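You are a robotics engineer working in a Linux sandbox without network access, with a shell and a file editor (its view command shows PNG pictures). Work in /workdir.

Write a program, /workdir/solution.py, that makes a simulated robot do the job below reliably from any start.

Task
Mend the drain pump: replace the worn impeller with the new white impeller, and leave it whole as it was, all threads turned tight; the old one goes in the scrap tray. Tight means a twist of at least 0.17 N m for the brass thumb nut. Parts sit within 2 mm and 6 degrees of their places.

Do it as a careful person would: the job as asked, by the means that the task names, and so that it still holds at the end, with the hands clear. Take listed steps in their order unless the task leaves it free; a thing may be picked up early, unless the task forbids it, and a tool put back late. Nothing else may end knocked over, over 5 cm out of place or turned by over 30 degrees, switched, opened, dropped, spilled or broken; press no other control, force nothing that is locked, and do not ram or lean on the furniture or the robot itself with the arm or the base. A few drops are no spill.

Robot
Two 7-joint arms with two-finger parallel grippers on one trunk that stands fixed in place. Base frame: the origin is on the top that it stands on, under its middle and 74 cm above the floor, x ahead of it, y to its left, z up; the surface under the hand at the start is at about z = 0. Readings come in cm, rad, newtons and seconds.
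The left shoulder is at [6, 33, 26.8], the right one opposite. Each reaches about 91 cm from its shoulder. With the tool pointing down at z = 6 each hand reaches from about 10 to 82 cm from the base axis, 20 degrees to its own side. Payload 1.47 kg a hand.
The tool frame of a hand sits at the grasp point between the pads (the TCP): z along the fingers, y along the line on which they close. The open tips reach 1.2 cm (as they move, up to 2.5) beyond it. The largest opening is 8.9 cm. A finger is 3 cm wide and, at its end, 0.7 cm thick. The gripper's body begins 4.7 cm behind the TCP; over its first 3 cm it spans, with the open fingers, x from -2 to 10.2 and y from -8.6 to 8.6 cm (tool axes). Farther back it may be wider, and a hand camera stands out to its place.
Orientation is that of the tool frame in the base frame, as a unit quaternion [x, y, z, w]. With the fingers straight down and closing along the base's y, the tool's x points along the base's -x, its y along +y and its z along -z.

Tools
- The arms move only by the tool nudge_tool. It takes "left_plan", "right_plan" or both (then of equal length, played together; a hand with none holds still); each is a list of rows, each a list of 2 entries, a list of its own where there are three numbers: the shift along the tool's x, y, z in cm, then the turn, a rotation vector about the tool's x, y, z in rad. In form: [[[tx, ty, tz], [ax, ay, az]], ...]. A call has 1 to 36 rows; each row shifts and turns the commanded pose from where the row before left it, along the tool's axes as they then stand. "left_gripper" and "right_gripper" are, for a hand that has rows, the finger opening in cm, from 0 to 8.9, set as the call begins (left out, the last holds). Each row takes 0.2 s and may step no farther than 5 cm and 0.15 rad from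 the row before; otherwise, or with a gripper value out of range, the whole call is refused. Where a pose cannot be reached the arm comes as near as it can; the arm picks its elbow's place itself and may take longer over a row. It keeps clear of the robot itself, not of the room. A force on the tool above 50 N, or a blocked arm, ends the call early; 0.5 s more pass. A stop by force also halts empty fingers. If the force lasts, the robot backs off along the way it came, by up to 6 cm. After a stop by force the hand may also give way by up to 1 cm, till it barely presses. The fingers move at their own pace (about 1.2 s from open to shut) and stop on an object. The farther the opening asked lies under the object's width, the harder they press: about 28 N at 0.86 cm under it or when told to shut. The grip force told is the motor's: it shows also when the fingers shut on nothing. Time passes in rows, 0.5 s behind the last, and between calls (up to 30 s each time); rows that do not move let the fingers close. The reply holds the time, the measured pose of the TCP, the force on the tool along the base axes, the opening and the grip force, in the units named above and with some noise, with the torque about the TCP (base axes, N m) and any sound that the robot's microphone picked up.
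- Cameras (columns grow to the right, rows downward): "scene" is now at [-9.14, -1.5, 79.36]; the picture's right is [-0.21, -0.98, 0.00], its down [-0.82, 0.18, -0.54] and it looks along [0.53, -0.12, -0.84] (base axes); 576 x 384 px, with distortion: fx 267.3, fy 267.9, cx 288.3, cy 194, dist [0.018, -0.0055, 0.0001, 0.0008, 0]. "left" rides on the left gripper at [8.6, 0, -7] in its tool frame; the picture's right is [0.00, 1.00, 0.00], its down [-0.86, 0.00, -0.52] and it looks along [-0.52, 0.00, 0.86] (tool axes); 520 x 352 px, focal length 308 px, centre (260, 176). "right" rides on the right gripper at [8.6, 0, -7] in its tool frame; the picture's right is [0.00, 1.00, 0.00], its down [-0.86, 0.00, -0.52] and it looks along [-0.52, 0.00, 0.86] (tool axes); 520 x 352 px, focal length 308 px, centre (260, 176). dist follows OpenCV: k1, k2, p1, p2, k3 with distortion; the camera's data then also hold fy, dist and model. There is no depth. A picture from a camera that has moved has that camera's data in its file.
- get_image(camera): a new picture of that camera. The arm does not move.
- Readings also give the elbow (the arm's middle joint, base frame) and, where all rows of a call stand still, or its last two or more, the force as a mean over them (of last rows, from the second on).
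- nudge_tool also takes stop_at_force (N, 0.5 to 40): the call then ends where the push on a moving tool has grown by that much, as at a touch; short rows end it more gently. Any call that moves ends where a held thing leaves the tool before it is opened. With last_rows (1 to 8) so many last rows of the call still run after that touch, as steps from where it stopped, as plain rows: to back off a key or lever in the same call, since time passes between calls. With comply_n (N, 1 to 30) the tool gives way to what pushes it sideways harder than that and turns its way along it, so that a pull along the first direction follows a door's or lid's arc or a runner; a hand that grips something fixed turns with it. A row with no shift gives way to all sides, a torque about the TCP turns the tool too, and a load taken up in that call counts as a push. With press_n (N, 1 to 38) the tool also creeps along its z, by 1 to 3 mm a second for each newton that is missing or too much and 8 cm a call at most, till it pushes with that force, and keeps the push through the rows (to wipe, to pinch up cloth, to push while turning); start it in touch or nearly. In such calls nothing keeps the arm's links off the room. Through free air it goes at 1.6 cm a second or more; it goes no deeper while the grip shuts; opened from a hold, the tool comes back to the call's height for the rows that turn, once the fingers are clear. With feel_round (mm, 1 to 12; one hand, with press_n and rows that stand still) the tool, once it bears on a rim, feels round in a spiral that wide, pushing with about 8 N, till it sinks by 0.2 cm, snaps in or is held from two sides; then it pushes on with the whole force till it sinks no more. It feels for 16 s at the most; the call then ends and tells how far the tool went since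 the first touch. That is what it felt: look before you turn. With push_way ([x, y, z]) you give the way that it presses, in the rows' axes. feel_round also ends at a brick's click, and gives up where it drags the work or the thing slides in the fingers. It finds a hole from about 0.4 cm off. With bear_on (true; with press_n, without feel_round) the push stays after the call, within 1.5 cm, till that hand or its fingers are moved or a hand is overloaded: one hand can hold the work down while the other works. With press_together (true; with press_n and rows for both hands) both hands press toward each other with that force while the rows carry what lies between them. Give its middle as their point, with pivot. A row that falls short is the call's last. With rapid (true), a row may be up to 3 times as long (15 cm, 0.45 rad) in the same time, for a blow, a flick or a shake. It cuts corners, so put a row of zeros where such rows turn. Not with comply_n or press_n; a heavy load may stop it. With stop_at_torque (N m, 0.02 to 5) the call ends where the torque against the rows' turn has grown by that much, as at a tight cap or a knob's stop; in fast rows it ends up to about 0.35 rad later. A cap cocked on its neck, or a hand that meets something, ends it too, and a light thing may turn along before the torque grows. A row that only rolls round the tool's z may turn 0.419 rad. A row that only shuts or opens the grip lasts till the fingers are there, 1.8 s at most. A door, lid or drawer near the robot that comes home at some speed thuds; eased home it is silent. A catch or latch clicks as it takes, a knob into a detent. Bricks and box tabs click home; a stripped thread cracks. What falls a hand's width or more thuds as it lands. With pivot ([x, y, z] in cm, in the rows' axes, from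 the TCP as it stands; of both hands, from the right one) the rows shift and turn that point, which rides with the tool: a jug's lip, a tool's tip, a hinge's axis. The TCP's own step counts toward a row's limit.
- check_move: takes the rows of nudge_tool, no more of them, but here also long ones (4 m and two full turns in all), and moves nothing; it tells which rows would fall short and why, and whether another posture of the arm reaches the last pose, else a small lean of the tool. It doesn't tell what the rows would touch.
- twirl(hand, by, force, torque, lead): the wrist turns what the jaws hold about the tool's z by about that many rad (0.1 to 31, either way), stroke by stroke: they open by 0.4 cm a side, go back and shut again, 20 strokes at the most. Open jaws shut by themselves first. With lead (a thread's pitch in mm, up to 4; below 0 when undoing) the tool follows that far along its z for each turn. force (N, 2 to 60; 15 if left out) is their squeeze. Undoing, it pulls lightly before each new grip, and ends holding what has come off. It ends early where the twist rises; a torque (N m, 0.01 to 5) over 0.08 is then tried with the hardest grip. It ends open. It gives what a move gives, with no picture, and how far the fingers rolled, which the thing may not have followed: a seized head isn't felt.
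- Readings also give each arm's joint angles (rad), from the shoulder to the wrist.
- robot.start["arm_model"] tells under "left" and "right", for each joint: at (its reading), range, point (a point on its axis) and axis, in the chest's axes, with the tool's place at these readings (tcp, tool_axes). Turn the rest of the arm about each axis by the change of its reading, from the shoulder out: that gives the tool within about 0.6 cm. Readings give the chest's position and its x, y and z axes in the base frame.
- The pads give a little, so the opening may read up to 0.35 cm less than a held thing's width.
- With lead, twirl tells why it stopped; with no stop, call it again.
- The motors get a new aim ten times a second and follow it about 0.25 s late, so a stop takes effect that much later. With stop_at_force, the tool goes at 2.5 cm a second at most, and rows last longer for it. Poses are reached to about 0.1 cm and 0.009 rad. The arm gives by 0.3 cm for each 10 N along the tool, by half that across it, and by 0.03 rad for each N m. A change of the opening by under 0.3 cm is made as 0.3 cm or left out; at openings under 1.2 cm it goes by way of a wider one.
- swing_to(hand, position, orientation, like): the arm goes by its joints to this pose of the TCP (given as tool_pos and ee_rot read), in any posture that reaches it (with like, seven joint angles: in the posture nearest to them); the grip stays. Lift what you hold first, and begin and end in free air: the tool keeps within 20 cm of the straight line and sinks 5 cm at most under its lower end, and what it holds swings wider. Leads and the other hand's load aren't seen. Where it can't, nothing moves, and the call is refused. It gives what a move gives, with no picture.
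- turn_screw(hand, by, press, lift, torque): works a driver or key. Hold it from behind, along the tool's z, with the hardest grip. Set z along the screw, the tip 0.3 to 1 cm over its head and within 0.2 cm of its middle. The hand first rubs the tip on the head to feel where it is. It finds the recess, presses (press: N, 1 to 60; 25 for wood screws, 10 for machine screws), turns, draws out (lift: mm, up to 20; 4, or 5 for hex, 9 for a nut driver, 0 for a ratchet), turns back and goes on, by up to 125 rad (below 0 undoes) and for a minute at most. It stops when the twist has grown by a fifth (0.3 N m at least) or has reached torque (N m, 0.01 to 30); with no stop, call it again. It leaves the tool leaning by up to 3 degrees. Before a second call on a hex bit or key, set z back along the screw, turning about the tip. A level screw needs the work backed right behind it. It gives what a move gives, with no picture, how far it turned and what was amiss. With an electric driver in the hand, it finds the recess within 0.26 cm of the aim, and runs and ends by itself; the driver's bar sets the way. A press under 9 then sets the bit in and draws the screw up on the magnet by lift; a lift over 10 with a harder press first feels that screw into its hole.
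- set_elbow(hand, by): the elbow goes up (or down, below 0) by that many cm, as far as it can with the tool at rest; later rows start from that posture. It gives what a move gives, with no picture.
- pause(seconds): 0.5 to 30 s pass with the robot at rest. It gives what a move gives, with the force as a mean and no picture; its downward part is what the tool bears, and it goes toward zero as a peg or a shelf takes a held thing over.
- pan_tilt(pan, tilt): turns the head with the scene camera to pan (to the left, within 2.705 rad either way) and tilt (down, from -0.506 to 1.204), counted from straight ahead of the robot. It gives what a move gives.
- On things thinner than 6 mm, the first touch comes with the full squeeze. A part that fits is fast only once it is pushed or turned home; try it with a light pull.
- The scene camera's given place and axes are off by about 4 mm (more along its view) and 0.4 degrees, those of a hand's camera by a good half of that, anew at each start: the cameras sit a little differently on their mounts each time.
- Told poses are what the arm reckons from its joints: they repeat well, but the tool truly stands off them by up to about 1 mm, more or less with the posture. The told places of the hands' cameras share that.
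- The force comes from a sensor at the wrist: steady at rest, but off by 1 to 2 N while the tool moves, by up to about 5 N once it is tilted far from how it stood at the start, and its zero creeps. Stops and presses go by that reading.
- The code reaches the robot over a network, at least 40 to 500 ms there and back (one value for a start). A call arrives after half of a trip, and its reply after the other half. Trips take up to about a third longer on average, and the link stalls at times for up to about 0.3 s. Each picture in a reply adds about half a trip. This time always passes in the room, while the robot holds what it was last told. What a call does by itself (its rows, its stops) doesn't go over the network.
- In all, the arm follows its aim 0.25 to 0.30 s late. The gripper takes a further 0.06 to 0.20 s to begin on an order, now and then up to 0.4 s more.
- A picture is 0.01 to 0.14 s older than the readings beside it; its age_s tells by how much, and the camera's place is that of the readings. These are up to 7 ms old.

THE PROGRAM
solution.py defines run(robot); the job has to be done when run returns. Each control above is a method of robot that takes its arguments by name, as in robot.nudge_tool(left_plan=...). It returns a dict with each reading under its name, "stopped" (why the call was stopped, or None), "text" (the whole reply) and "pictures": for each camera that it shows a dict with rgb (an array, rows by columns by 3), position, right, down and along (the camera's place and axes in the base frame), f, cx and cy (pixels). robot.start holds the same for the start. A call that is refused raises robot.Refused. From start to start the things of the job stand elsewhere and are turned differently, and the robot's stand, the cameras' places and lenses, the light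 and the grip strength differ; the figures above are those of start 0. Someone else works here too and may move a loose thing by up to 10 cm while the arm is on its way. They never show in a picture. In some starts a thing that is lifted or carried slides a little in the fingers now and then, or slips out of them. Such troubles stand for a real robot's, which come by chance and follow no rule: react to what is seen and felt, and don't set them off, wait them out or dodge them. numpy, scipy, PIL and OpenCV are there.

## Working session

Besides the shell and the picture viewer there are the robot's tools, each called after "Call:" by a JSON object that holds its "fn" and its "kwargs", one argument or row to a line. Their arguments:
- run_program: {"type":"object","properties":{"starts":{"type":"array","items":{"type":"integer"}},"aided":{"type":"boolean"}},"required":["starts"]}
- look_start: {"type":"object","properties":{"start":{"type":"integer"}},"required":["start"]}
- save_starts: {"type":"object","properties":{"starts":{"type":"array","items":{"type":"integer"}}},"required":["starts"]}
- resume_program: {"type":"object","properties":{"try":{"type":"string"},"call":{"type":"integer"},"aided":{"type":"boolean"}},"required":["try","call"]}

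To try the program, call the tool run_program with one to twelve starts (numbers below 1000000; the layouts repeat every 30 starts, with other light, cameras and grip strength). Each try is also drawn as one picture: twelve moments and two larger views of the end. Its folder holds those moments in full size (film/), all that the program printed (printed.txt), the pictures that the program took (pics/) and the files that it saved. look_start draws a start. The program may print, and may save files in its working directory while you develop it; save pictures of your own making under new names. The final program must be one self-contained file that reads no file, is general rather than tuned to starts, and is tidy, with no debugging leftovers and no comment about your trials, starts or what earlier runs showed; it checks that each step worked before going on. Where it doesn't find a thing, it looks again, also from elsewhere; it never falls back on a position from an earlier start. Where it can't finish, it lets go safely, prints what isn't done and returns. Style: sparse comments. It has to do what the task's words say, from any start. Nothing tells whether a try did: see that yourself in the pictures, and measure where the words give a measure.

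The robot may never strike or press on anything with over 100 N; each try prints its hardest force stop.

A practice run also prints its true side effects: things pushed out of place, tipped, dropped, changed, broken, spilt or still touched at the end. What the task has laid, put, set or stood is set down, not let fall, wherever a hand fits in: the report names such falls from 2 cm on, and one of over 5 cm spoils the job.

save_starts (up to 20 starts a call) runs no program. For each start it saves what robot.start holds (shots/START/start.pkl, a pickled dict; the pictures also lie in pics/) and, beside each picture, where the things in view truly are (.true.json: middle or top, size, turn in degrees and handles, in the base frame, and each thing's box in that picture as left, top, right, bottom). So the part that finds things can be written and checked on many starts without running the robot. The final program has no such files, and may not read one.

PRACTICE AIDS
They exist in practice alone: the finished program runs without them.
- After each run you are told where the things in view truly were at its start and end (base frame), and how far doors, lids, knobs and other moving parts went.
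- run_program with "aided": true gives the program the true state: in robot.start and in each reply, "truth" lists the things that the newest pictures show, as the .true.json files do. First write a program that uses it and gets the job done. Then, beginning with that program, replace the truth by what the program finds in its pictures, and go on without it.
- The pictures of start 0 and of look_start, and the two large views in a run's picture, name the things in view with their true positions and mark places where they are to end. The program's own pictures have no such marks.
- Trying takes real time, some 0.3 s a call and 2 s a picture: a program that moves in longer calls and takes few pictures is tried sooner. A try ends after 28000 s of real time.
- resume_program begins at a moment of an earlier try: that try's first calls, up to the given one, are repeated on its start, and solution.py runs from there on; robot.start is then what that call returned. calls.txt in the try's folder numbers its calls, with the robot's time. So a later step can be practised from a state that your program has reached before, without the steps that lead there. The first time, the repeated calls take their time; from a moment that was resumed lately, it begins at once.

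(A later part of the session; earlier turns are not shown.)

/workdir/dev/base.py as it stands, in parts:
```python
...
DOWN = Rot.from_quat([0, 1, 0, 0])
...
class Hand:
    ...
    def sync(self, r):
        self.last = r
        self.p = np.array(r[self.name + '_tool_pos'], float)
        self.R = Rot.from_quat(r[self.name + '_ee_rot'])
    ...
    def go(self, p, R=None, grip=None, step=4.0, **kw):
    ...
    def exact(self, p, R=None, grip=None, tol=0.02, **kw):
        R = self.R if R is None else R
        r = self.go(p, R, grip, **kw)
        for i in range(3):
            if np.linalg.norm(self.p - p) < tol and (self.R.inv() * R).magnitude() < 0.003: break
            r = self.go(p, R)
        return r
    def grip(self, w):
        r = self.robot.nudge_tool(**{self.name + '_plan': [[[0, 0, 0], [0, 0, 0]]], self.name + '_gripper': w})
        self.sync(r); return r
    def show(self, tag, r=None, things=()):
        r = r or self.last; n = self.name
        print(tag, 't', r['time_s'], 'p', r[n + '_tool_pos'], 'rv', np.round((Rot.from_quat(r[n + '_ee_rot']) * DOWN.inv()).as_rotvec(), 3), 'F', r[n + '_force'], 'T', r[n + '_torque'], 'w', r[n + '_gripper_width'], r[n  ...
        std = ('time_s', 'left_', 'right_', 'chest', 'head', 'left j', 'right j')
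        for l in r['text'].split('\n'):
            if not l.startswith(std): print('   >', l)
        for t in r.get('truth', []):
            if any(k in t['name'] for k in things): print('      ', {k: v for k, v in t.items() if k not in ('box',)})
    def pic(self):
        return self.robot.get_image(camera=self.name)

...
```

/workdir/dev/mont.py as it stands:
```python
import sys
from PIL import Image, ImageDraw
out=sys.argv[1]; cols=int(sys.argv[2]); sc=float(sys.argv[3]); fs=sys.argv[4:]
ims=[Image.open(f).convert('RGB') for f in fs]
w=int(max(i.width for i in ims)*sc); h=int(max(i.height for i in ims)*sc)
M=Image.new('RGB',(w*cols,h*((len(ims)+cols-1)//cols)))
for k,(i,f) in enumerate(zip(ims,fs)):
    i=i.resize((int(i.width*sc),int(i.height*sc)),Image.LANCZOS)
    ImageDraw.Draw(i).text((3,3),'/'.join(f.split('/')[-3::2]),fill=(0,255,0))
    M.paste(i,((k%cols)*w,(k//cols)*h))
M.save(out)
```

```bash
cd /workdir; head -12 runs/006_start1/printed.txt; cat runs/006_start1/calls.txt | tr '\n' ';'; python3 dev/mont.py v/a.png 3 1.3 $(ls runs/006_start1/pics/*left.png | tail -6)
```

```text
touch 2.5 pred 2.48 t 11.4 p [30.0, 22.05, 2.53] rv [0.002 0.002 0.   ] F [0.0, 0.1, 1.2] T [-0.01, -0.01, 0.01] w 2.48 0.1 j7 -2.66 stopped in row 9 (left hand): the force on the tool changed by as much as was asked; the commanded pose now lies on the row's line, as far along as the tool got
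   > stopped in row 9 (left hand): the force on the tool changed by as much as was asked; the commanded pose now lies on the row's line, as far along as the tool got
touch 5.0 pred 2.26 t 21.1 p [29.92, 22.1, 2.31] rv [0.002 0.002 0.   ] F [0.0, -0.1, 0.1] T [-0.01, -0.04, 0.0] w 5.0 0.2 j7 -2.66 stopped in row 10 (left hand): the force on the tool changed by as much as was asked; the commanded pose now lies on the row's line, as far along as the tool got
   > stopped in row 10 (left hand): the force on the tool changed by as much as was asked; the commanded pose now lies on the row's line, as far along as the tool got
touch 8.8 pred 1.24 t 31.9 p [30.02, 22.04, 1.25] rv [ 0.     0.    -0.002] F [-0.2, 0.1, 0.7] T [-0.05, -0.04, 0.0] w 8.8 0.3 j7 -2.669 stopped in row 17 (left hand): the force on the tool changed by as much as was asked; the commanded pose now lies on the row's line, as far along as the tool got
   > stopped in row 17 (left hand): the force on the tool changed by as much as was asked; the commanded pose now lies on the row's line, as far along as the tool got
above t 41.9 p [36.78, 0.45, 20.01] rv [ 0.     0.    -0.002] F [-0.3, -0.1, -0.2] T [0.02, -0.04, 0.0] w 3.56 0.1 j7 -2.335 None
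at t 46.7 p [36.85, 0.39, 15.63] rv [ 0.002  0.008 -0.002] F [-0.3, -0.1, -0.3] T [0.02, -0.04, 0.0] w 3.56 0.1 j7 -2.334 None
gripped t 49.2 p [36.86, 0.4, 15.65] rv [ 0.002  0.008 -0.002] F [-0.1, 0.0, -0.1] T [0.0, 0.02, 0.0] w 2.48 15.8 j7 -2.334 None
twirl t 74.6 p [36.86, 0.38, 15.8] rv [ 1.600e-02 -3.000e-03  3.138e+00] F [-0.4, 0.2, -0.1] T [-0.03, -0.06, 0.0] w 3.8 0.1 j7 0.808 None
   > fingers rolled: -6.283
   > strokes: 3
1 1.7 s nudge_tool;2 4.7 s nudge_tool;3 5.7 s nudge_tool;4 6.7 s nudge_tool;5 7.7 s nudge_tool;6 8.8 s nudge_tool;7 11.4 s nudge_tool;8 12.5 s nudge_tool;9 14.1 s nudge_tool;10 15.1 s nudge_tool;11 16.1 s nudge_tool;12 17.2 s nudge_tool;13 18.2 s nudge_tool;14 21.1 s nudge_tool;15 22.2 s nudge_tool;16 23.8 s nudge_tool;17 24.8 s nudge_tool;18 25.8 s nudge_tool;19 26.9 s nudge_tool;20 27.9 s nudge_tool;21 31.9 s nudge_tool;22 33.0 s nudge_tool;23 35.0 s nudge_tool;24 37.8 s nudge_tool;25 39.7 s nudge_tool;26 40.8 s nudge_tool;27 41.9 s nudge_tool;28 42.2 s get_image;29 43.5 s nudge_tool;30 44.6 s nudge_tool;31 45.6 s nudge_tool;32 46.7 s nudge_tool;33 46.9 s get_image;34 49.2 s nudge_tool;35 49.4 s get_image;36 74.6 s twirl;37 74.9 s get_image;38 110.1 s twirl;39 110.4 s get_image;40 147.8 s twirl;41 148.1 s get_image;
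```

View /workdir/v/a.png

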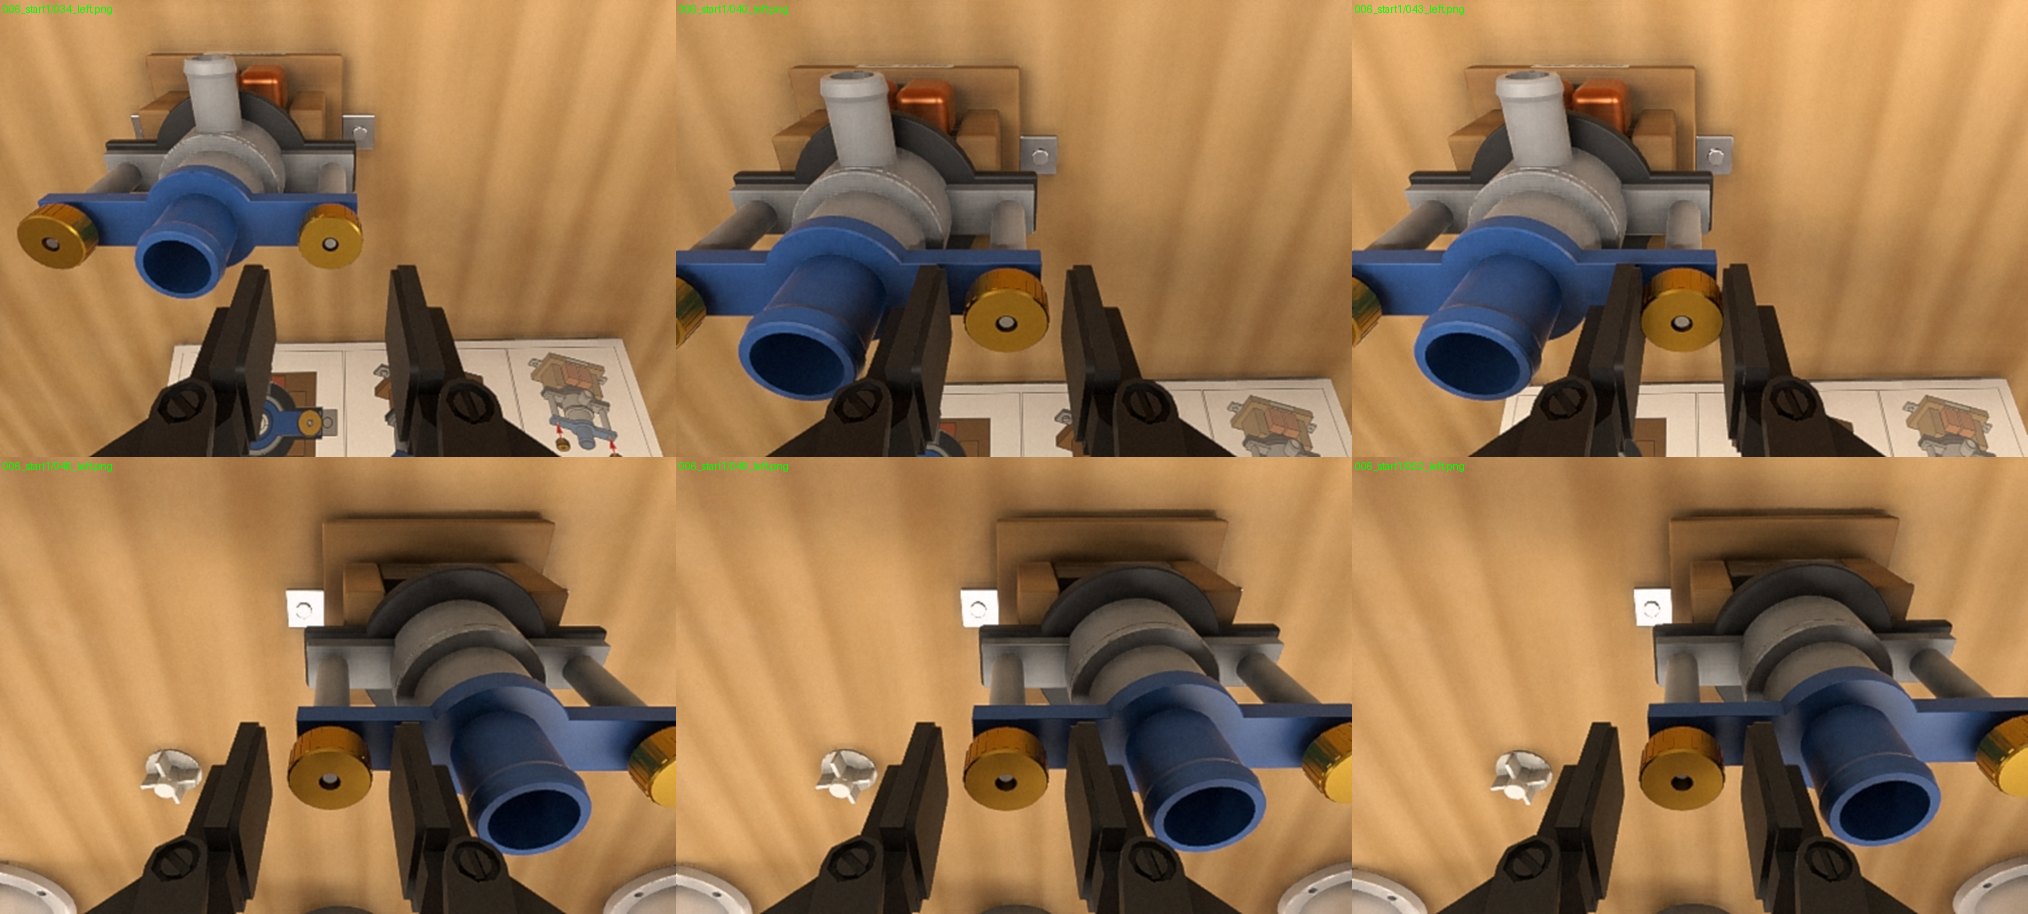

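```bash
cd /workdir; cat dev/base.py > solution.py; cat >> solution.py <<'EOF'

def run(robot):
    st = robot.start
    r = robot.pause(seconds=0.5)
    L = Hand(robot, 'left', r); R = Hand(robot, 'right', r)
    c = np.array([36.8, -5, 0])
    for k in range(3):
        r = robot.twirl(hand='left', by=-31, force=20, lead=-1.0, torque=0.6); L.sync(r)
        L.show('twirl', things=['nut'])
        if r['left_grasp_force'] > 3: break
    L.pic()
    L.go(L.p + [0, 0, 2], step=0.5); L.show('lift', things=['nut']); L.pic()
    L.go(L.p + [0, 0, 3])
    L.go([27, 22, 21], DOWN)
    L.go([27, 22, 4], DOWN)
    L.go([27, 22, 2], step=0.2, stop_at_force=3); L.show('set', things=['nut'])
    L.grip(3.6); L.pic(); L.go([27, 22, 22]); L.show('up', things=['nut'])
    n = c + [0, -5.4, 0]
    L.go(n + [0, 0, 22], DOWN)
    L.exact(n + [0, 0, 15.65], DOWN); L.show('at')
    for k in range(3):
        r = robot.twirl(hand='left', by=-31, force=20, lead=-1.0); L.sync(r)
        L.show('twirl', things=['nut'])
        if r['left_grasp_force'] > 3: break
    L.pic()
EOF
```

```text
(no output)
```

Call:
{"fn": "resume_program", "kwargs": {
  "try": "006_start1",
  "call": 41,
  "aided": true
}}

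```text
start 1: the program ran to its end; ended at 294 s after 21 calls; force stops 0; side effects: none; picture: runs/007_start1/film.png
truly, at the start (base frame, cm): white impeller middle [23.6, 12.8, 1.2], turned 99.0 degrees; pump housing middle [35.3, -5.0, 9.4], turned -90.0 degrees; inlet lid middle [36.8, -5.0, 13.6], turned -90.0 degrees; brass thumb nut middle [36.8, 0.4, 13.5], turned -90.0 degrees; brass thumb nut middle [36.8, -10.4, 13.5], turned -90.0 degrees; scrap tray inside top [35.7, -38.3, 0.3], turned -57.0 degrees; scrap tray middle [35.7, -38.3, 1.4], turned -57.0 degrees; leaflet middle [66.6, 6.5, 13.3], turned -89.0 degrees
truly, at the end (base frame, cm): white impeller middle [23.6, 12.8, 1.2], turned 99.0 degrees; pump housing middle [35.3, -5.0, 9.4], turned -90.0 degrees; inlet lid middle [36.8, -5.0, 13.6], turned -90.0 degrees; brass thumb nut middle [31.3, 25.8, 0.8], turned -17.0 degrees; brass thumb nut middle [36.8, -10.4, 13.5], turned -90.0 degrees; scrap tray inside top [35.7, -38.3, 0.3], turned -57.0 degrees; leaflet middle [66.6, 6.5, 13.3], turned -89.0 degrees; scrap tray middle [35.7, -38.3, 1.4], turned -57.0 degrees
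.48 28.2 j7 2.552 it has come off its thread and is still held
   > fingers rolled: -9.25
   > strokes: 4
   > stopped: it has come off its thread and is still held
       {'name': 'brass thumb nut', 'centre': [36.8, 0.4, 14.7], 'size': [2.5, 2.5, 1.5], 'yaw': -175.0, 'tilt': 2, 'foot_top_z': [13.9, 15.5]}
       {'name': 'brass thumb nut', 'centre': [36.8, -10.4, 13.5], 'size': [2.5, 2.5, 1.5], 'yaw': -90.0, 'tilt': 0, 'foot_top_z': [12.8, 14.3]}
lift t 265.9 p [36.7, 0.44, 18.78] rv [-0.002 -0.007 -1.399] F [-0.3, 0.0, -0.8] T [-0.01, -0.03, 0.0] w 2.48 28.1 j7 2.541 None
       {'name': 'brass thumb nut', 'centre': [36.7, 0.4, 16.8], 'size': [2.5, 2.5, 1.5], 'yaw': -175.0, 'tilt': 2, 'foot_top_z': [16.0, 17.6]}
       {'name': 'brass thumb nut', 'centre': [36.8, -10.4, 13.5], 'size': [2.5, 2.5, 1.5], 'yaw': -90.0, 'tilt': 0, 'foot_top_z': [12.8, 14.3]}
set t 281.2 p [27.01, 22.05, 8.14] rv [ 0.002  0.    -0.002] F [-0.6, 0.1, -0.6] T [-0.02, -0.07, 0.0] w 2.48 27.9 j7 3.06 None
       {'name': 'brass thumb nut', 'centre': [27.0, 22.0, 6.1], 'size': [2.5, 2.5, 1.5], 'yaw': -95.0, 'tilt': 1, 'foot_top_z': [5.3, 6.9]}
       {'name': 'brass thumb nut', 'centre': [36.8, -10.4, 13.5], 'size': [2.5, 2.5, 1.5], 'yaw': -90.0, 'tilt': 0, 'foot_top_z': [12.8, 14.3]}
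up t 284.6 p [26.94, 22.01, 22.02] rv [ 0.002 -0.004 -0.002] F [-0.6, -0.1, -0.3] T [0.02, -0.09, 0.0] w 3.6 0.0 j7 2.92 None
       {'name': 'brass thumb nut', 'centre': [31.3, 25.8, 0.8], 'size': [2.5, 2.5, 1.5], 'yaw': -17.0, 'tilt': 180, 'foot_top_z': [0.0, 1.5]}
       {'name': 'brass thumb nut', 'centre': [36.8, -10.4, 13.5], 'size': [2.5, 2.5, 1.5], 'yaw': -90.0, 'tilt': 0, 'foot_top_z': [12.8, 14.3]}
at t 290.8 p [32.15, 4.97, 21.92] rv [ 0.002 -0.002 -0.002] F [-0.7, 0.0, 0.0] T [-0.01, -0.09, 0.01] w 3.6 0.1 j7 3.063 None
   > left hand out of reach, approached as far as the arm can: row 1 (row 1: the arm would meet the robot's body; short by 3.4 cm and 0.0 rad)
twirl t 293.7 p [32.15, 4.97, 21.92] rv [ 0.002 -0.002 -0.002] F [-0.5, -0.2, -0.3] T [0.03, -0.06, 0.01] w 0.0 23.1 j7 3.063 the jaws are shut, and hold nothing
   > fingers rolled: 0.0
   > strokes: 0
   > stopped: the jaws are shut, and hold nothing
       {'name': 'brass thumb nut', 'centre': [31.3, 25.8, 0.8], 'size': [2.5, 2.5, 1.5], 'yaw': -17.0, 'tilt': 180, 'foot_top_z': [0.0, 1.5]}
       {'name': 'brass thumb nut', 'centre': [36.8, -10.4, 13.5], 'size': [2.5, 2.5, 1.5], 'yaw': -90.0, 'tilt': 0, 'foot_top_z': [12.8, 14.3]}
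```

```bash
cd /workdir; head -14 runs/007_start1/printed.txt; cat runs/007_start1/calls.txt | tail -22 | tr '\n' ';'; python3 - <<'EOF'
import pickle
for s in range(30):
    st=pickle.load(open(f'shots/{s}/start.pkl','rb'))
    print(s, st['left_joint angles'], st['right_joint angles'])
EOF
python3 dev/mont.py v/a.png 3 1.3 $(ls runs/007_start1/pics/*left.png | tail -4)
```

```text
twirl t 217.9 p [36.84, 0.38, 16.12] rv [-0.013 -0.009 -1.22 ] F [0.2, -0.3, -0.1] T [0.05, 0.03, 0.02] w 3.8 0.1 j7 2.724 None
   > fingers rolled: -14.486
   > strokes: 6
       {'name': 'brass thumb nut', 'centre': [36.8, 0.4, 14.1], 'size': [2.5, 2.5, 1.5], 'yaw': 17.0, 'tilt': 0, 'foot_top_z': [13.3, 14.8]}
       {'name': 'brass thumb nut', 'centre': [36.8, -10.4, 13.5], 'size': [2.5, 2.5, 1.5], 'yaw': -90.0, 'tilt': 0, 'foot_top_z': [12.8, 14.3]}
twirl t 263.9 p [36.76, 0.42, 16.74] rv [-0.002 -0.004 -1.399] F [-0.7, -0.4, -0.8] T [0.05, -0.08, 0.0] w 2.48 28.2 j7 2.552 it has come off its thread and is still held
   > fingers rolled: -9.25
   > strokes: 4
   > stopped: it has come off its thread and is still held
       {'name': 'brass thumb nut', 'centre': [36.8, 0.4, 14.7], 'size': [2.5, 2.5, 1.5], 'yaw': -175.0, 'tilt': 2, 'foot_top_z': [13.9, 15.5]}
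       {'name': 'brass thumb nut', 'centre': [36.8, -10.4, 13.5], 'size': [2.5, 2.5, 1.5], 'yaw': -90.0, 'tilt': 0, 'foot_top_z': [12.8, 14.3]}
lift t 265.9 p [36.7, 0.44, 18.78] rv [-0.002 -0.007 -1.399] F [-0.3, 0.0, -0.8] T [-0.01, -0.03, 0.0] w 2.48 28.1 j7 2.541 None
       {'name': 'brass thumb nut', 'centre': [36.7, 0.4, 16.8], 'size': [2.5, 2.5, 1.5], 'yaw': -175.0, 'tilt': 2, 'foot_top_z': [16.0, 17.6]}
       {'name': 'brass thumb nut', 'centre': [36.8, -10.4, 13.5], 'size': [2.5, 2.5, 1.5], 'yaw': -90.0, 'tilt': 0, 'foot_top_z': [12.8, 14.3]}
41 148.1 s get_image;42 149.6 s pause;43 217.9 s twirl;44 263.9 s twirl;45 264.1 s get_image;46 265.9 s nudge_tool;47 266.1 s get_image;48 267.3 s nudge_tool;49 270.1 s nudge_tool;50 271.7 s nudge_tool;51 280.1 s nudge_tool;52 281.2 s nudge_tool;53 282.6 s nudge_tool;54 282.9 s get_image;55 284.6 s nudge_tool;56 286.6 s nudge_tool;57 287.7 s nudge_tool;58 288.8 s nudge_tool;59 289.8 s nudge_tool;60 290.8 s nudge_tool;61 293.7 s twirl;62 294.0 s get_image;0 [0.614, -0.031, 0.152, 1.593, 0.005, 1.58, -2.375] [-1.229, -0.414, 0.74, 1.97, 0.276, 1.487, 2.587]
1 [0.635, -0.19, 0.026, 1.737, 0.005, 1.593, -2.48] [1.084, -0.749, -0.421, 2.161, -0.283, 1.681, -2.405]
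2 [0.625, -0.145, 0.084, 1.955, 0.012, 1.333, -2.435] [1.319, -0.822, -0.674, 2.065, -0.485, 1.756, -2.416]
3 [1.183, -0.623, -0.49, 2.149, -0.278, 1.559, -2.363] [1.07, -0.396, -0.382, 1.888, -0.143, 1.621, -2.433]
4 [1.178, -0.557, -0.454, 1.911, -0.237, 1.737, -2.396] [0.979, -0.356, -0.309, 1.902, -0.106, 1.58, -2.456]
5 [0.693, -0.319, -0.086, 1.845, -0.028, 1.616, -2.531] [1.105, -0.717, -0.421, 2.089, -0.276, 1.719, -2.403]
6 [0.86, -0.283, -0.192, 1.97, -0.054, 1.449, -2.461] [1.168, -0.56, -0.442, 1.866, -0.234, 1.785, -2.407]
7 [0.412, 0.04, 0.164, 1.41, -0.007, 1.691, -2.567] [1.119, -0.7, -0.408, 1.958, -0.267, 1.834, -2.412]
8 [1.098, -0.354, -0.398, 1.826, -0.133, 1.642, -2.428] [1.016, -0.459, -0.363, 2.082, -0.159, 1.494, -2.44]
9 [1.089, -0.4, -0.396, 1.82, -0.152, 1.693, -2.436] [1.0, -0.398, -0.335, 1.847, -0.129, 1.674, -2.464]
10 [1.309, -0.529, -0.532, 1.873, -0.262, 1.73, -2.346] [0.995, -0.436, -0.347, 2.114, -0.147, 1.445, -2.443]
11 [0.679, -0.312, -0.058, 1.981, -0.017, 1.471, -2.517] [1.1, -0.71, -0.424, 2.11, -0.276, 1.691, -2.403]
12 [1.019, -0.293, -0.333, 1.705, -0.096, 1.716, -2.456] [1.318, -0.827, -0.67, 2.061, -0.483, 1.761, -2.416]
13 [0.857, -0.222, -0.185, 1.688, -0.04, 1.672, -2.47] [1.1, -0.716, -0.424, 2.121, -0.274, 1.688, -2.403]
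14 [1.489, -0.482, -0.798, 1.703, -0.346, 1.777, -2.463] [1.002, -0.506, -0.365, 2.126, -0.175, 1.494, -2.447]
15 [0.88, -0.258, -0.213, 1.735, -0.054, 1.66, -2.473] [0.988, -0.517, -0.353, 2.107, -0.171, 1.525, -2.456]
16 [1.168, -0.642, -0.456, 2.033, -0.269, 1.695, -2.382] [0.866, -0.288, -0.201, 1.97, -0.052, 1.456, -2.466]
17 [0.667, -0.264, -0.042, 1.773, -0.01, 1.63, -2.515] [1.286, -0.915, -0.665, 2.166, -0.52, 1.745, -2.403]
18 [0.951, -0.466, -0.314, 2.009, -0.138, 1.58, -2.475] [0.834, -0.236, -0.173, 1.689, -0.04, 1.682, -2.48]
19 [0.616, 0.045, 0.199, 1.477, -0.009, 1.62, -2.327] [1.293, -0.881, -0.668, 2.138, -0.506, 1.74, -2.409]
20 [0.536, -0.14, 0.122, 1.571, 0.017, 1.71, -2.482] [1.107, -0.726, -0.415, 2.059, -0.276, 1.759, -2.407]
21 [1.384, -0.735, -0.527, 1.913, -0.36, 1.873, -2.274] [1.059, -0.358, -0.37, 1.778, -0.127, 1.696, -2.447]
22 [0.663, -0.143, 0.054, 1.95, 0.007, 1.333, -2.428] [1.138, -0.927, -0.602, 2.206, -0.478, 1.745, -2.484]
23 [1.464, -0.838, -0.737, 2.037, -0.536, 1.763, -2.335] [0.456, 0.014, 0.113, 1.51, -0.002, 1.62, -2.571]
24 [0.712, -0.393, -0.12, 2.054, -0.045, 1.477, -2.536] [1.175, -0.595, -0.445, 1.904, -0.251, 1.778, -2.396]
25 [1.159, -0.752, -0.433, 2.035, -0.298, 1.801, -2.377] [0.504, 0.038, 0.113, 1.67, -0.005, 1.431, -2.525]
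26 [0.237, 0.045, 0.346, 1.401, -0.014, 1.696, -2.56] [1.283, -0.791, -0.682, 2.11, -0.468, 1.684, -2.435]
27 [1.442, -0.911, -0.649, 1.957, -0.538, 1.93, -2.342] [0.67, -0.04, 0.08, 1.541, 0.003, 1.641, -2.393]
28 [0.672, -0.305, -0.047, 2.039, -0.014, 1.408, -2.512] [1.127, -0.651, -0.433, 2.037, -0.258, 1.707, -2.402]
29 [0.791, -0.262, -0.134, 1.829, -0.037, 1.571, -2.48] [1.168, -0.613, -0.445, 1.953, -0.253, 1.745, -2.395]
```

View /workdir/runs/007_start1/film.png

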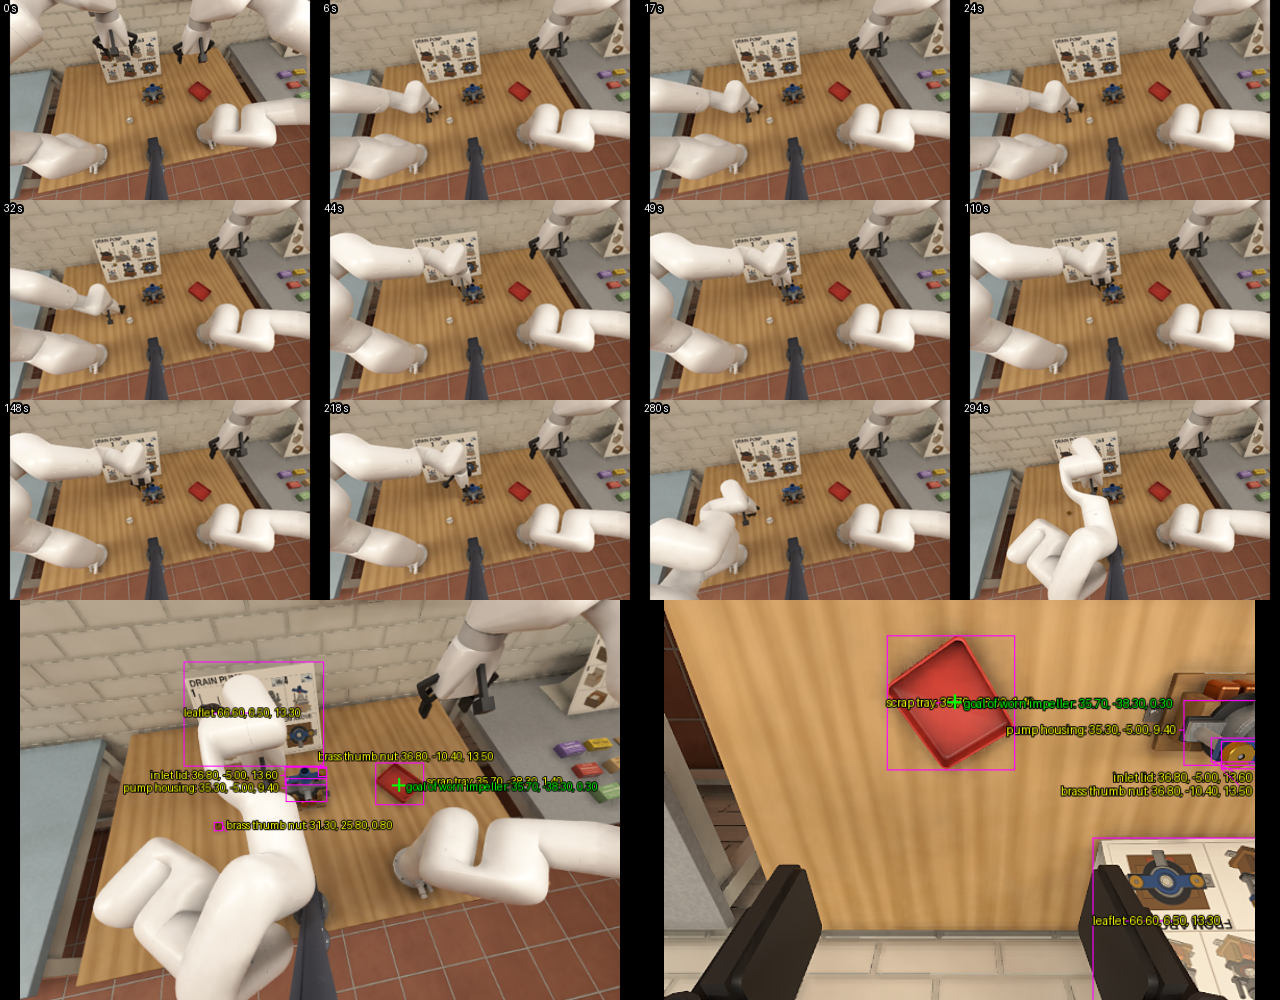

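```bash
cd /workdir; cat > dev/base.py <<'EOF'
import numpy as np
import cv2
from scipy.spatial.transform import Rotation as Rot

DOWN = Rot.from_quat([0, 1, 0, 0])

def rz(a):
    return Rot.from_rotvec([0, 0, a])

def wrap(a):
    return (a + np.pi) % (2 * np.pi) - np.pi

def tip(w):
    s = (w - 1.797) / 11
    return 1.2 + 5.5 * np.sqrt(1 - s * s) - 4.204

class Hand:
    def __init__(self, robot, name, st):
        self.robot, self.name = robot, name
        self.side = 1 if name == 'left' else -1
        self.read(st); self.sync()
    def read(self, r):
        self.last = r
        self.p = np.array(r[self.name + '_tool_pos'], float)
        self.R = Rot.from_quat(r[self.name + '_ee_rot'])
    def split(self, R):
        q = (R * DOWN.inv()).as_quat()
        yaw = 2 * np.arctan2(q[2], q[3])
        j = self.last[self.name + '_joint angles']
        est = self.side * (j[6] + np.pi - j[0] - j[2])
        yaw = est + wrap(yaw - est)
        return yaw, ((rz(yaw) * DOWN).inv() * R).as_rotvec()
    def sync(self):
        self.cp = self.p.copy(); self.yaw, self.lean = self.split(self.R)
    def pose(self, yaw, lean):
        return rz(yaw) * DOWN * Rot.from_rotvec(lean)
    def go(self, p=None, yaw=None, lean=None, grip=None, step=4.0, hold=0, **kw):
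        p = self.cp if p is None else np.array(p, float)
        yaw = self.yaw if yaw is None else yaw
        lean = self.lean if lean is None else np.array(lean, float)
        n = max(1, int(np.ceil(np.linalg.norm(p - self.cp) / step)), int(np.ceil((abs(yaw - self.yaw) + np.linalg.norm(lean - self.lean)) / 0.14)))
        rows = []
        Rc = self.pose(self.yaw, self.lean)
        for i in range(1, n + 1):
            s = i / n
            Rn = self.pose(self.yaw + s * (yaw - self.yaw), self.lean + s * (lean - self.lean))
            rows.append([Rc.inv().apply((p - self.cp) / n).tolist(), (Rc.inv() * Rn).as_rotvec().tolist()])
            Rc = Rn
        rows += [[[0, 0, 0], [0, 0, 0]]] * hold
        for i in range(0, len(rows), 36):
            a = {self.name + '_plan': rows[i:i + 36]}
            if grip is not None: a[self.name + '_gripper'] = grip
            r = self.robot.nudge_tool(**a, **kw)
            self.read(r)
            if r['stopped']: break
        if r['stopped'] or 'press_n' in kw:
            self.sync()
        else:
            self.cp, self.yaw, self.lean = p, yaw, lean
        return r
    def grip(self, w):
        return self.go(grip=w)
    def twirl(self, **kw):
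        r = self.robot.twirl(hand=self.name, **kw); self.read(r); self.sync(); return r
    def show(self, tag, things=()):
        r = self.last; n = self.name
        y, l = self.split(self.R)
        print(tag, 't', r['time_s'], 'p', r[n + '_tool_pos'], 'yaw %.3f' % y, 'lean', np.round(l[:2], 3), 'F', r[n + '_force'], 'T', r[n + '_torque'], 'w', r[n + '_gripper_width'], r[n + '_grasp_force'], 'j7', r[n + '_joint angles'][6])
        std = ('time_s', 'left_', 'right_', 'chest', 'head', 'left j', 'right j')
        for l in r['text'].split('\n'):
            if not l.startswith(std): print('   >', l)
        for t in r.get('truth', []):
            if any(k in t['name'] for k in things): print('      ', t['name'], t.get('centre'), t.get('size'), 'yaw', t.get('yaw'), 'tilt', t.get('tilt'), t.get('foot_top_z'))
    def pic(self):
        return self.robot.get_image(camera=self.name)
EOF
cat dev/base.py > solution.py; cat >> solution.py <<'EOF'

def run(robot):
    st = robot.start
    L = Hand(robot, 'left', st); R = Hand(robot, 'right', st)
    L.lean = np.zeros(3); L.yaw = 0.0
    R.go(R.p + [0, -15, 0], yaw=-1.57); R.show('R')
    def err(tag):
        y, l = L.split(L.R)
        print(tag, 'cmd', np.round(L.cp, 2), round(L.yaw, 2), 'err', np.round(L.p - L.cp, 2), 'yaw %.3f' % (y - L.yaw), np.round(l - L.lean, 3)[:2], L.last['left_joint angles'])
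    L.go([36.8, 0, 25]); err('a')
    L.go(); err('still'); L.go(hold=5); err('still')
    for d in ([0,0,-3],[0,0,-1],[0,0,-1],[0,0,1],[0,0,-1]):
        L.go(L.cp + d); err(str(d))
    for ax in range(3):
        for s in (1, 1, 1, 1, -1, -1, -1, -1, -1, -1, 1, 1):
            d = np.zeros(3); d[ax] = 0.04 * s
            L.go(L.cp + d); err(str(d))
    for y in (0.5, 1.0, 1.57, 3.14, 4.7, 3.14, 1.57, 0):
        L.go(yaw=y); err('yaw')
    for p in ([30, 20, 10], [36.8, 0, 25], [45, -10, 25], [36.8, 0, 25], [36.8, 0, 20]):
        L.go(p); err('far')
    L.go([36.8, 0, 25]); L.go([36.8, 0, 20], step=0.3); err('slow')
    for a in (0.004,0.008,0.012,0.016,0.008,0,-0.008):
        L.go(lean=[a,0,0]); err('lean %.3f'%a)
EOF
```

```text
(no output)
```

Call:
{"fn": "run_program", "kwargs": {
  "starts": [1]
}}

```text
start 1: the program ran to its end; ended at 94 s after 67 calls; force stops 0; side effects: none; picture: runs/008_start1/film.png
truly, at the start (base frame, cm): white impeller middle [23.6, 12.8, 1.2], turned 99.0 degrees; pump housing middle [35.3, -5.0, 9.4], turned -90.0 degrees; inlet lid middle [36.8, -5.0, 13.6], turned -90.0 degrees; brass thumb nut middle [36.8, 0.4, 13.5], turned -90.0 degrees; brass thumb nut middle [36.8, -10.4, 13.5], turned -90.0 degrees; scrap tray inside top [35.7, -38.3, 0.3], turned -57.0 degrees; scrap tray middle [35.7, -38.3, 1.4], turned -57.0 degrees; leaflet middle [66.6, 6.5, 13.3], turned -89.0 degrees
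truly, at the end (base frame, cm): white impeller middle [23.6, 12.8, 1.2], turned 99.0 degrees; pump housing middle [35.3, -5.0, 9.4], turned -90.0 degrees; inlet lid middle [36.8, -5.0, 13.6], turned -90.0 degrees; brass thumb nut middle [36.8, 0.4, 13.5], turned -90.0 degrees; brass thumb nut middle [36.8, -10.4, 13.5], turned -90.0 degrees; scrap tray inside top [35.7, -38.3, 0.3], turned -57.0 degrees; leaflet middle [66.6, 6.5, 13.3], turned -89.0 degrees; scrap tray middle [35.7, -38.3, 1.4], turned -57.0 degrees
 cmd [36.8 -0.  20. ] 1.57 err [ 0.03  0.04 -0.02] yaw -0.002 [-0.001 -0.001] [0.648, -0.03, 0.169, 2.157, 0.007, 1.014, -0.757]
yaw cmd [36.8 -0.  20. ] 3.14 err [ 0.    0.03 -0.07] yaw 0.006 [-0.002 -0.002] [0.609, -0.03, 0.206, 2.161, 0.01, 1.011, 0.813]
yaw cmd [36.8 -0.  20. ] 4.7 err [ 0.01  0.04 -0.03] yaw 0.001 [-0.003 -0.003] [0.572, -0.033, 0.246, 2.164, 0.009, 1.007, 2.37]
yaw cmd [36.8 -0.  20. ] 3.14 err [-0.02  0.05  0.  ] yaw -0.000 [-0.002 -0.004] [0.581, -0.031, 0.234, 2.159, 0.012, 1.014, 0.806]
yaw cmd [36.8 -0.  20. ] 1.57 err [-0.03  0.03 -0.03] yaw -0.005 [-0.001 -0.004] [0.592, -0.028, 0.225, 2.157, 0.005, 1.016, -0.761]
yaw cmd [36.8 -0.  20. ] 0 err [-0.03 -0.02  0.01] yaw -0.004 [-0.    -0.004] [0.604, -0.033, 0.216, 2.161, 0.005, 1.009, -2.328]
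far cmd [30. 20. 10.] 0 err [ 0.01  0.05 -0.09] yaw -0.002 [ 0.004 -0.006] [0.564, -0.48, -0.079, 2.901, -0.056, 0.714, -2.609]
far cmd [36.8  0.  25. ] 0 err [-0.03 -0.06 -0.07] yaw 0.000 [-0.002 -0.004] [0.709, -0.073, 0.112, 2.061, 0.005, 1.154, -2.325]
far cmd [ 45. -10.  25.] 0 err [ 0.01 -0.07 -0.11] yaw -0.002 [-0.002 -0.002] [0.73, 0.372, 0.133, 1.499, -0.054, 1.274, -2.274]
far cmd [36.8  0.  25. ] 0 err [-0.04  0.02 -0.04] yaw -0.002 [ 0.004 -0.002] [0.677, -0.079, 0.138, 2.066, 0.012, 1.148, -2.334]
far cmd [36.8  0.  20. ] 0 err [-0.03 -0.   -0.08] yaw -0.002 [0.    0.002] [0.675, -0.03, 0.143, 2.161, 0.007, 1.011, -2.328]
slow cmd [36.8  0.  20. ] 0 err [ 0.02 -0.06  0.  ] yaw -0.002 [0.    0.002] [0.67, -0.028, 0.148, 2.155, 0.007, 1.012, -2.328]
lean 0.004 cmd [36.8  0.  20. ] 0 err [ 0.03 -0.07  0.05] yaw -0.002 [-0.002 -0.   ] [0.67, -0.028, 0.148, 2.155, 0.007, 1.012, -2.328]
lean 0.008 cmd [36.8  0.  20. ] 0 err [ 0.04 -0.06  0.04] yaw -0.002 [0.002 0.002] [0.668, -0.033, 0.147, 2.162, 0.016, 1.005, -2.337]
lean 0.012 cmd [36.8  0.  20. ] 0 err [ 0.03 -0.06  0.04] yaw -0.002 [-0.002  0.002] [0.668, -0.033, 0.147, 2.162, 0.016, 1.005, -2.337]
lean 0.016 cmd [36.8  0.  20. ] 0 err [ 0.05 -0.05  0.05] yaw -0.002 [0.004 0.004] [0.667, -0.037, 0.145, 2.168, 0.024, 1.0, -2.344]
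lean 0.008 cmd [36.8  0.  20. ] 0 err [ 0.02 -0.06  0.02] yaw -0.002 [0.002 0.002] [0.668, -0.033, 0.147, 2.162, 0.016, 1.005, -2.337]
lean 0.000 cmd [36.8  0.  20. ] 0 err [ 0.03 -0.07  0.03] yaw -0.002 [ 0.002 -0.   ] [0.67, -0.028, 0.15, 2.155, 0.005, 1.012, -2.328]
lean -0.008 cmd [36.8  0.  20. ] 0 err [ 0.02 -0.09  0.03] yaw -0.002 [ 0.002 -0.002] [0.67, -0.024, 0.152, 2.15, -0.003, 1.019, -2.32]
```

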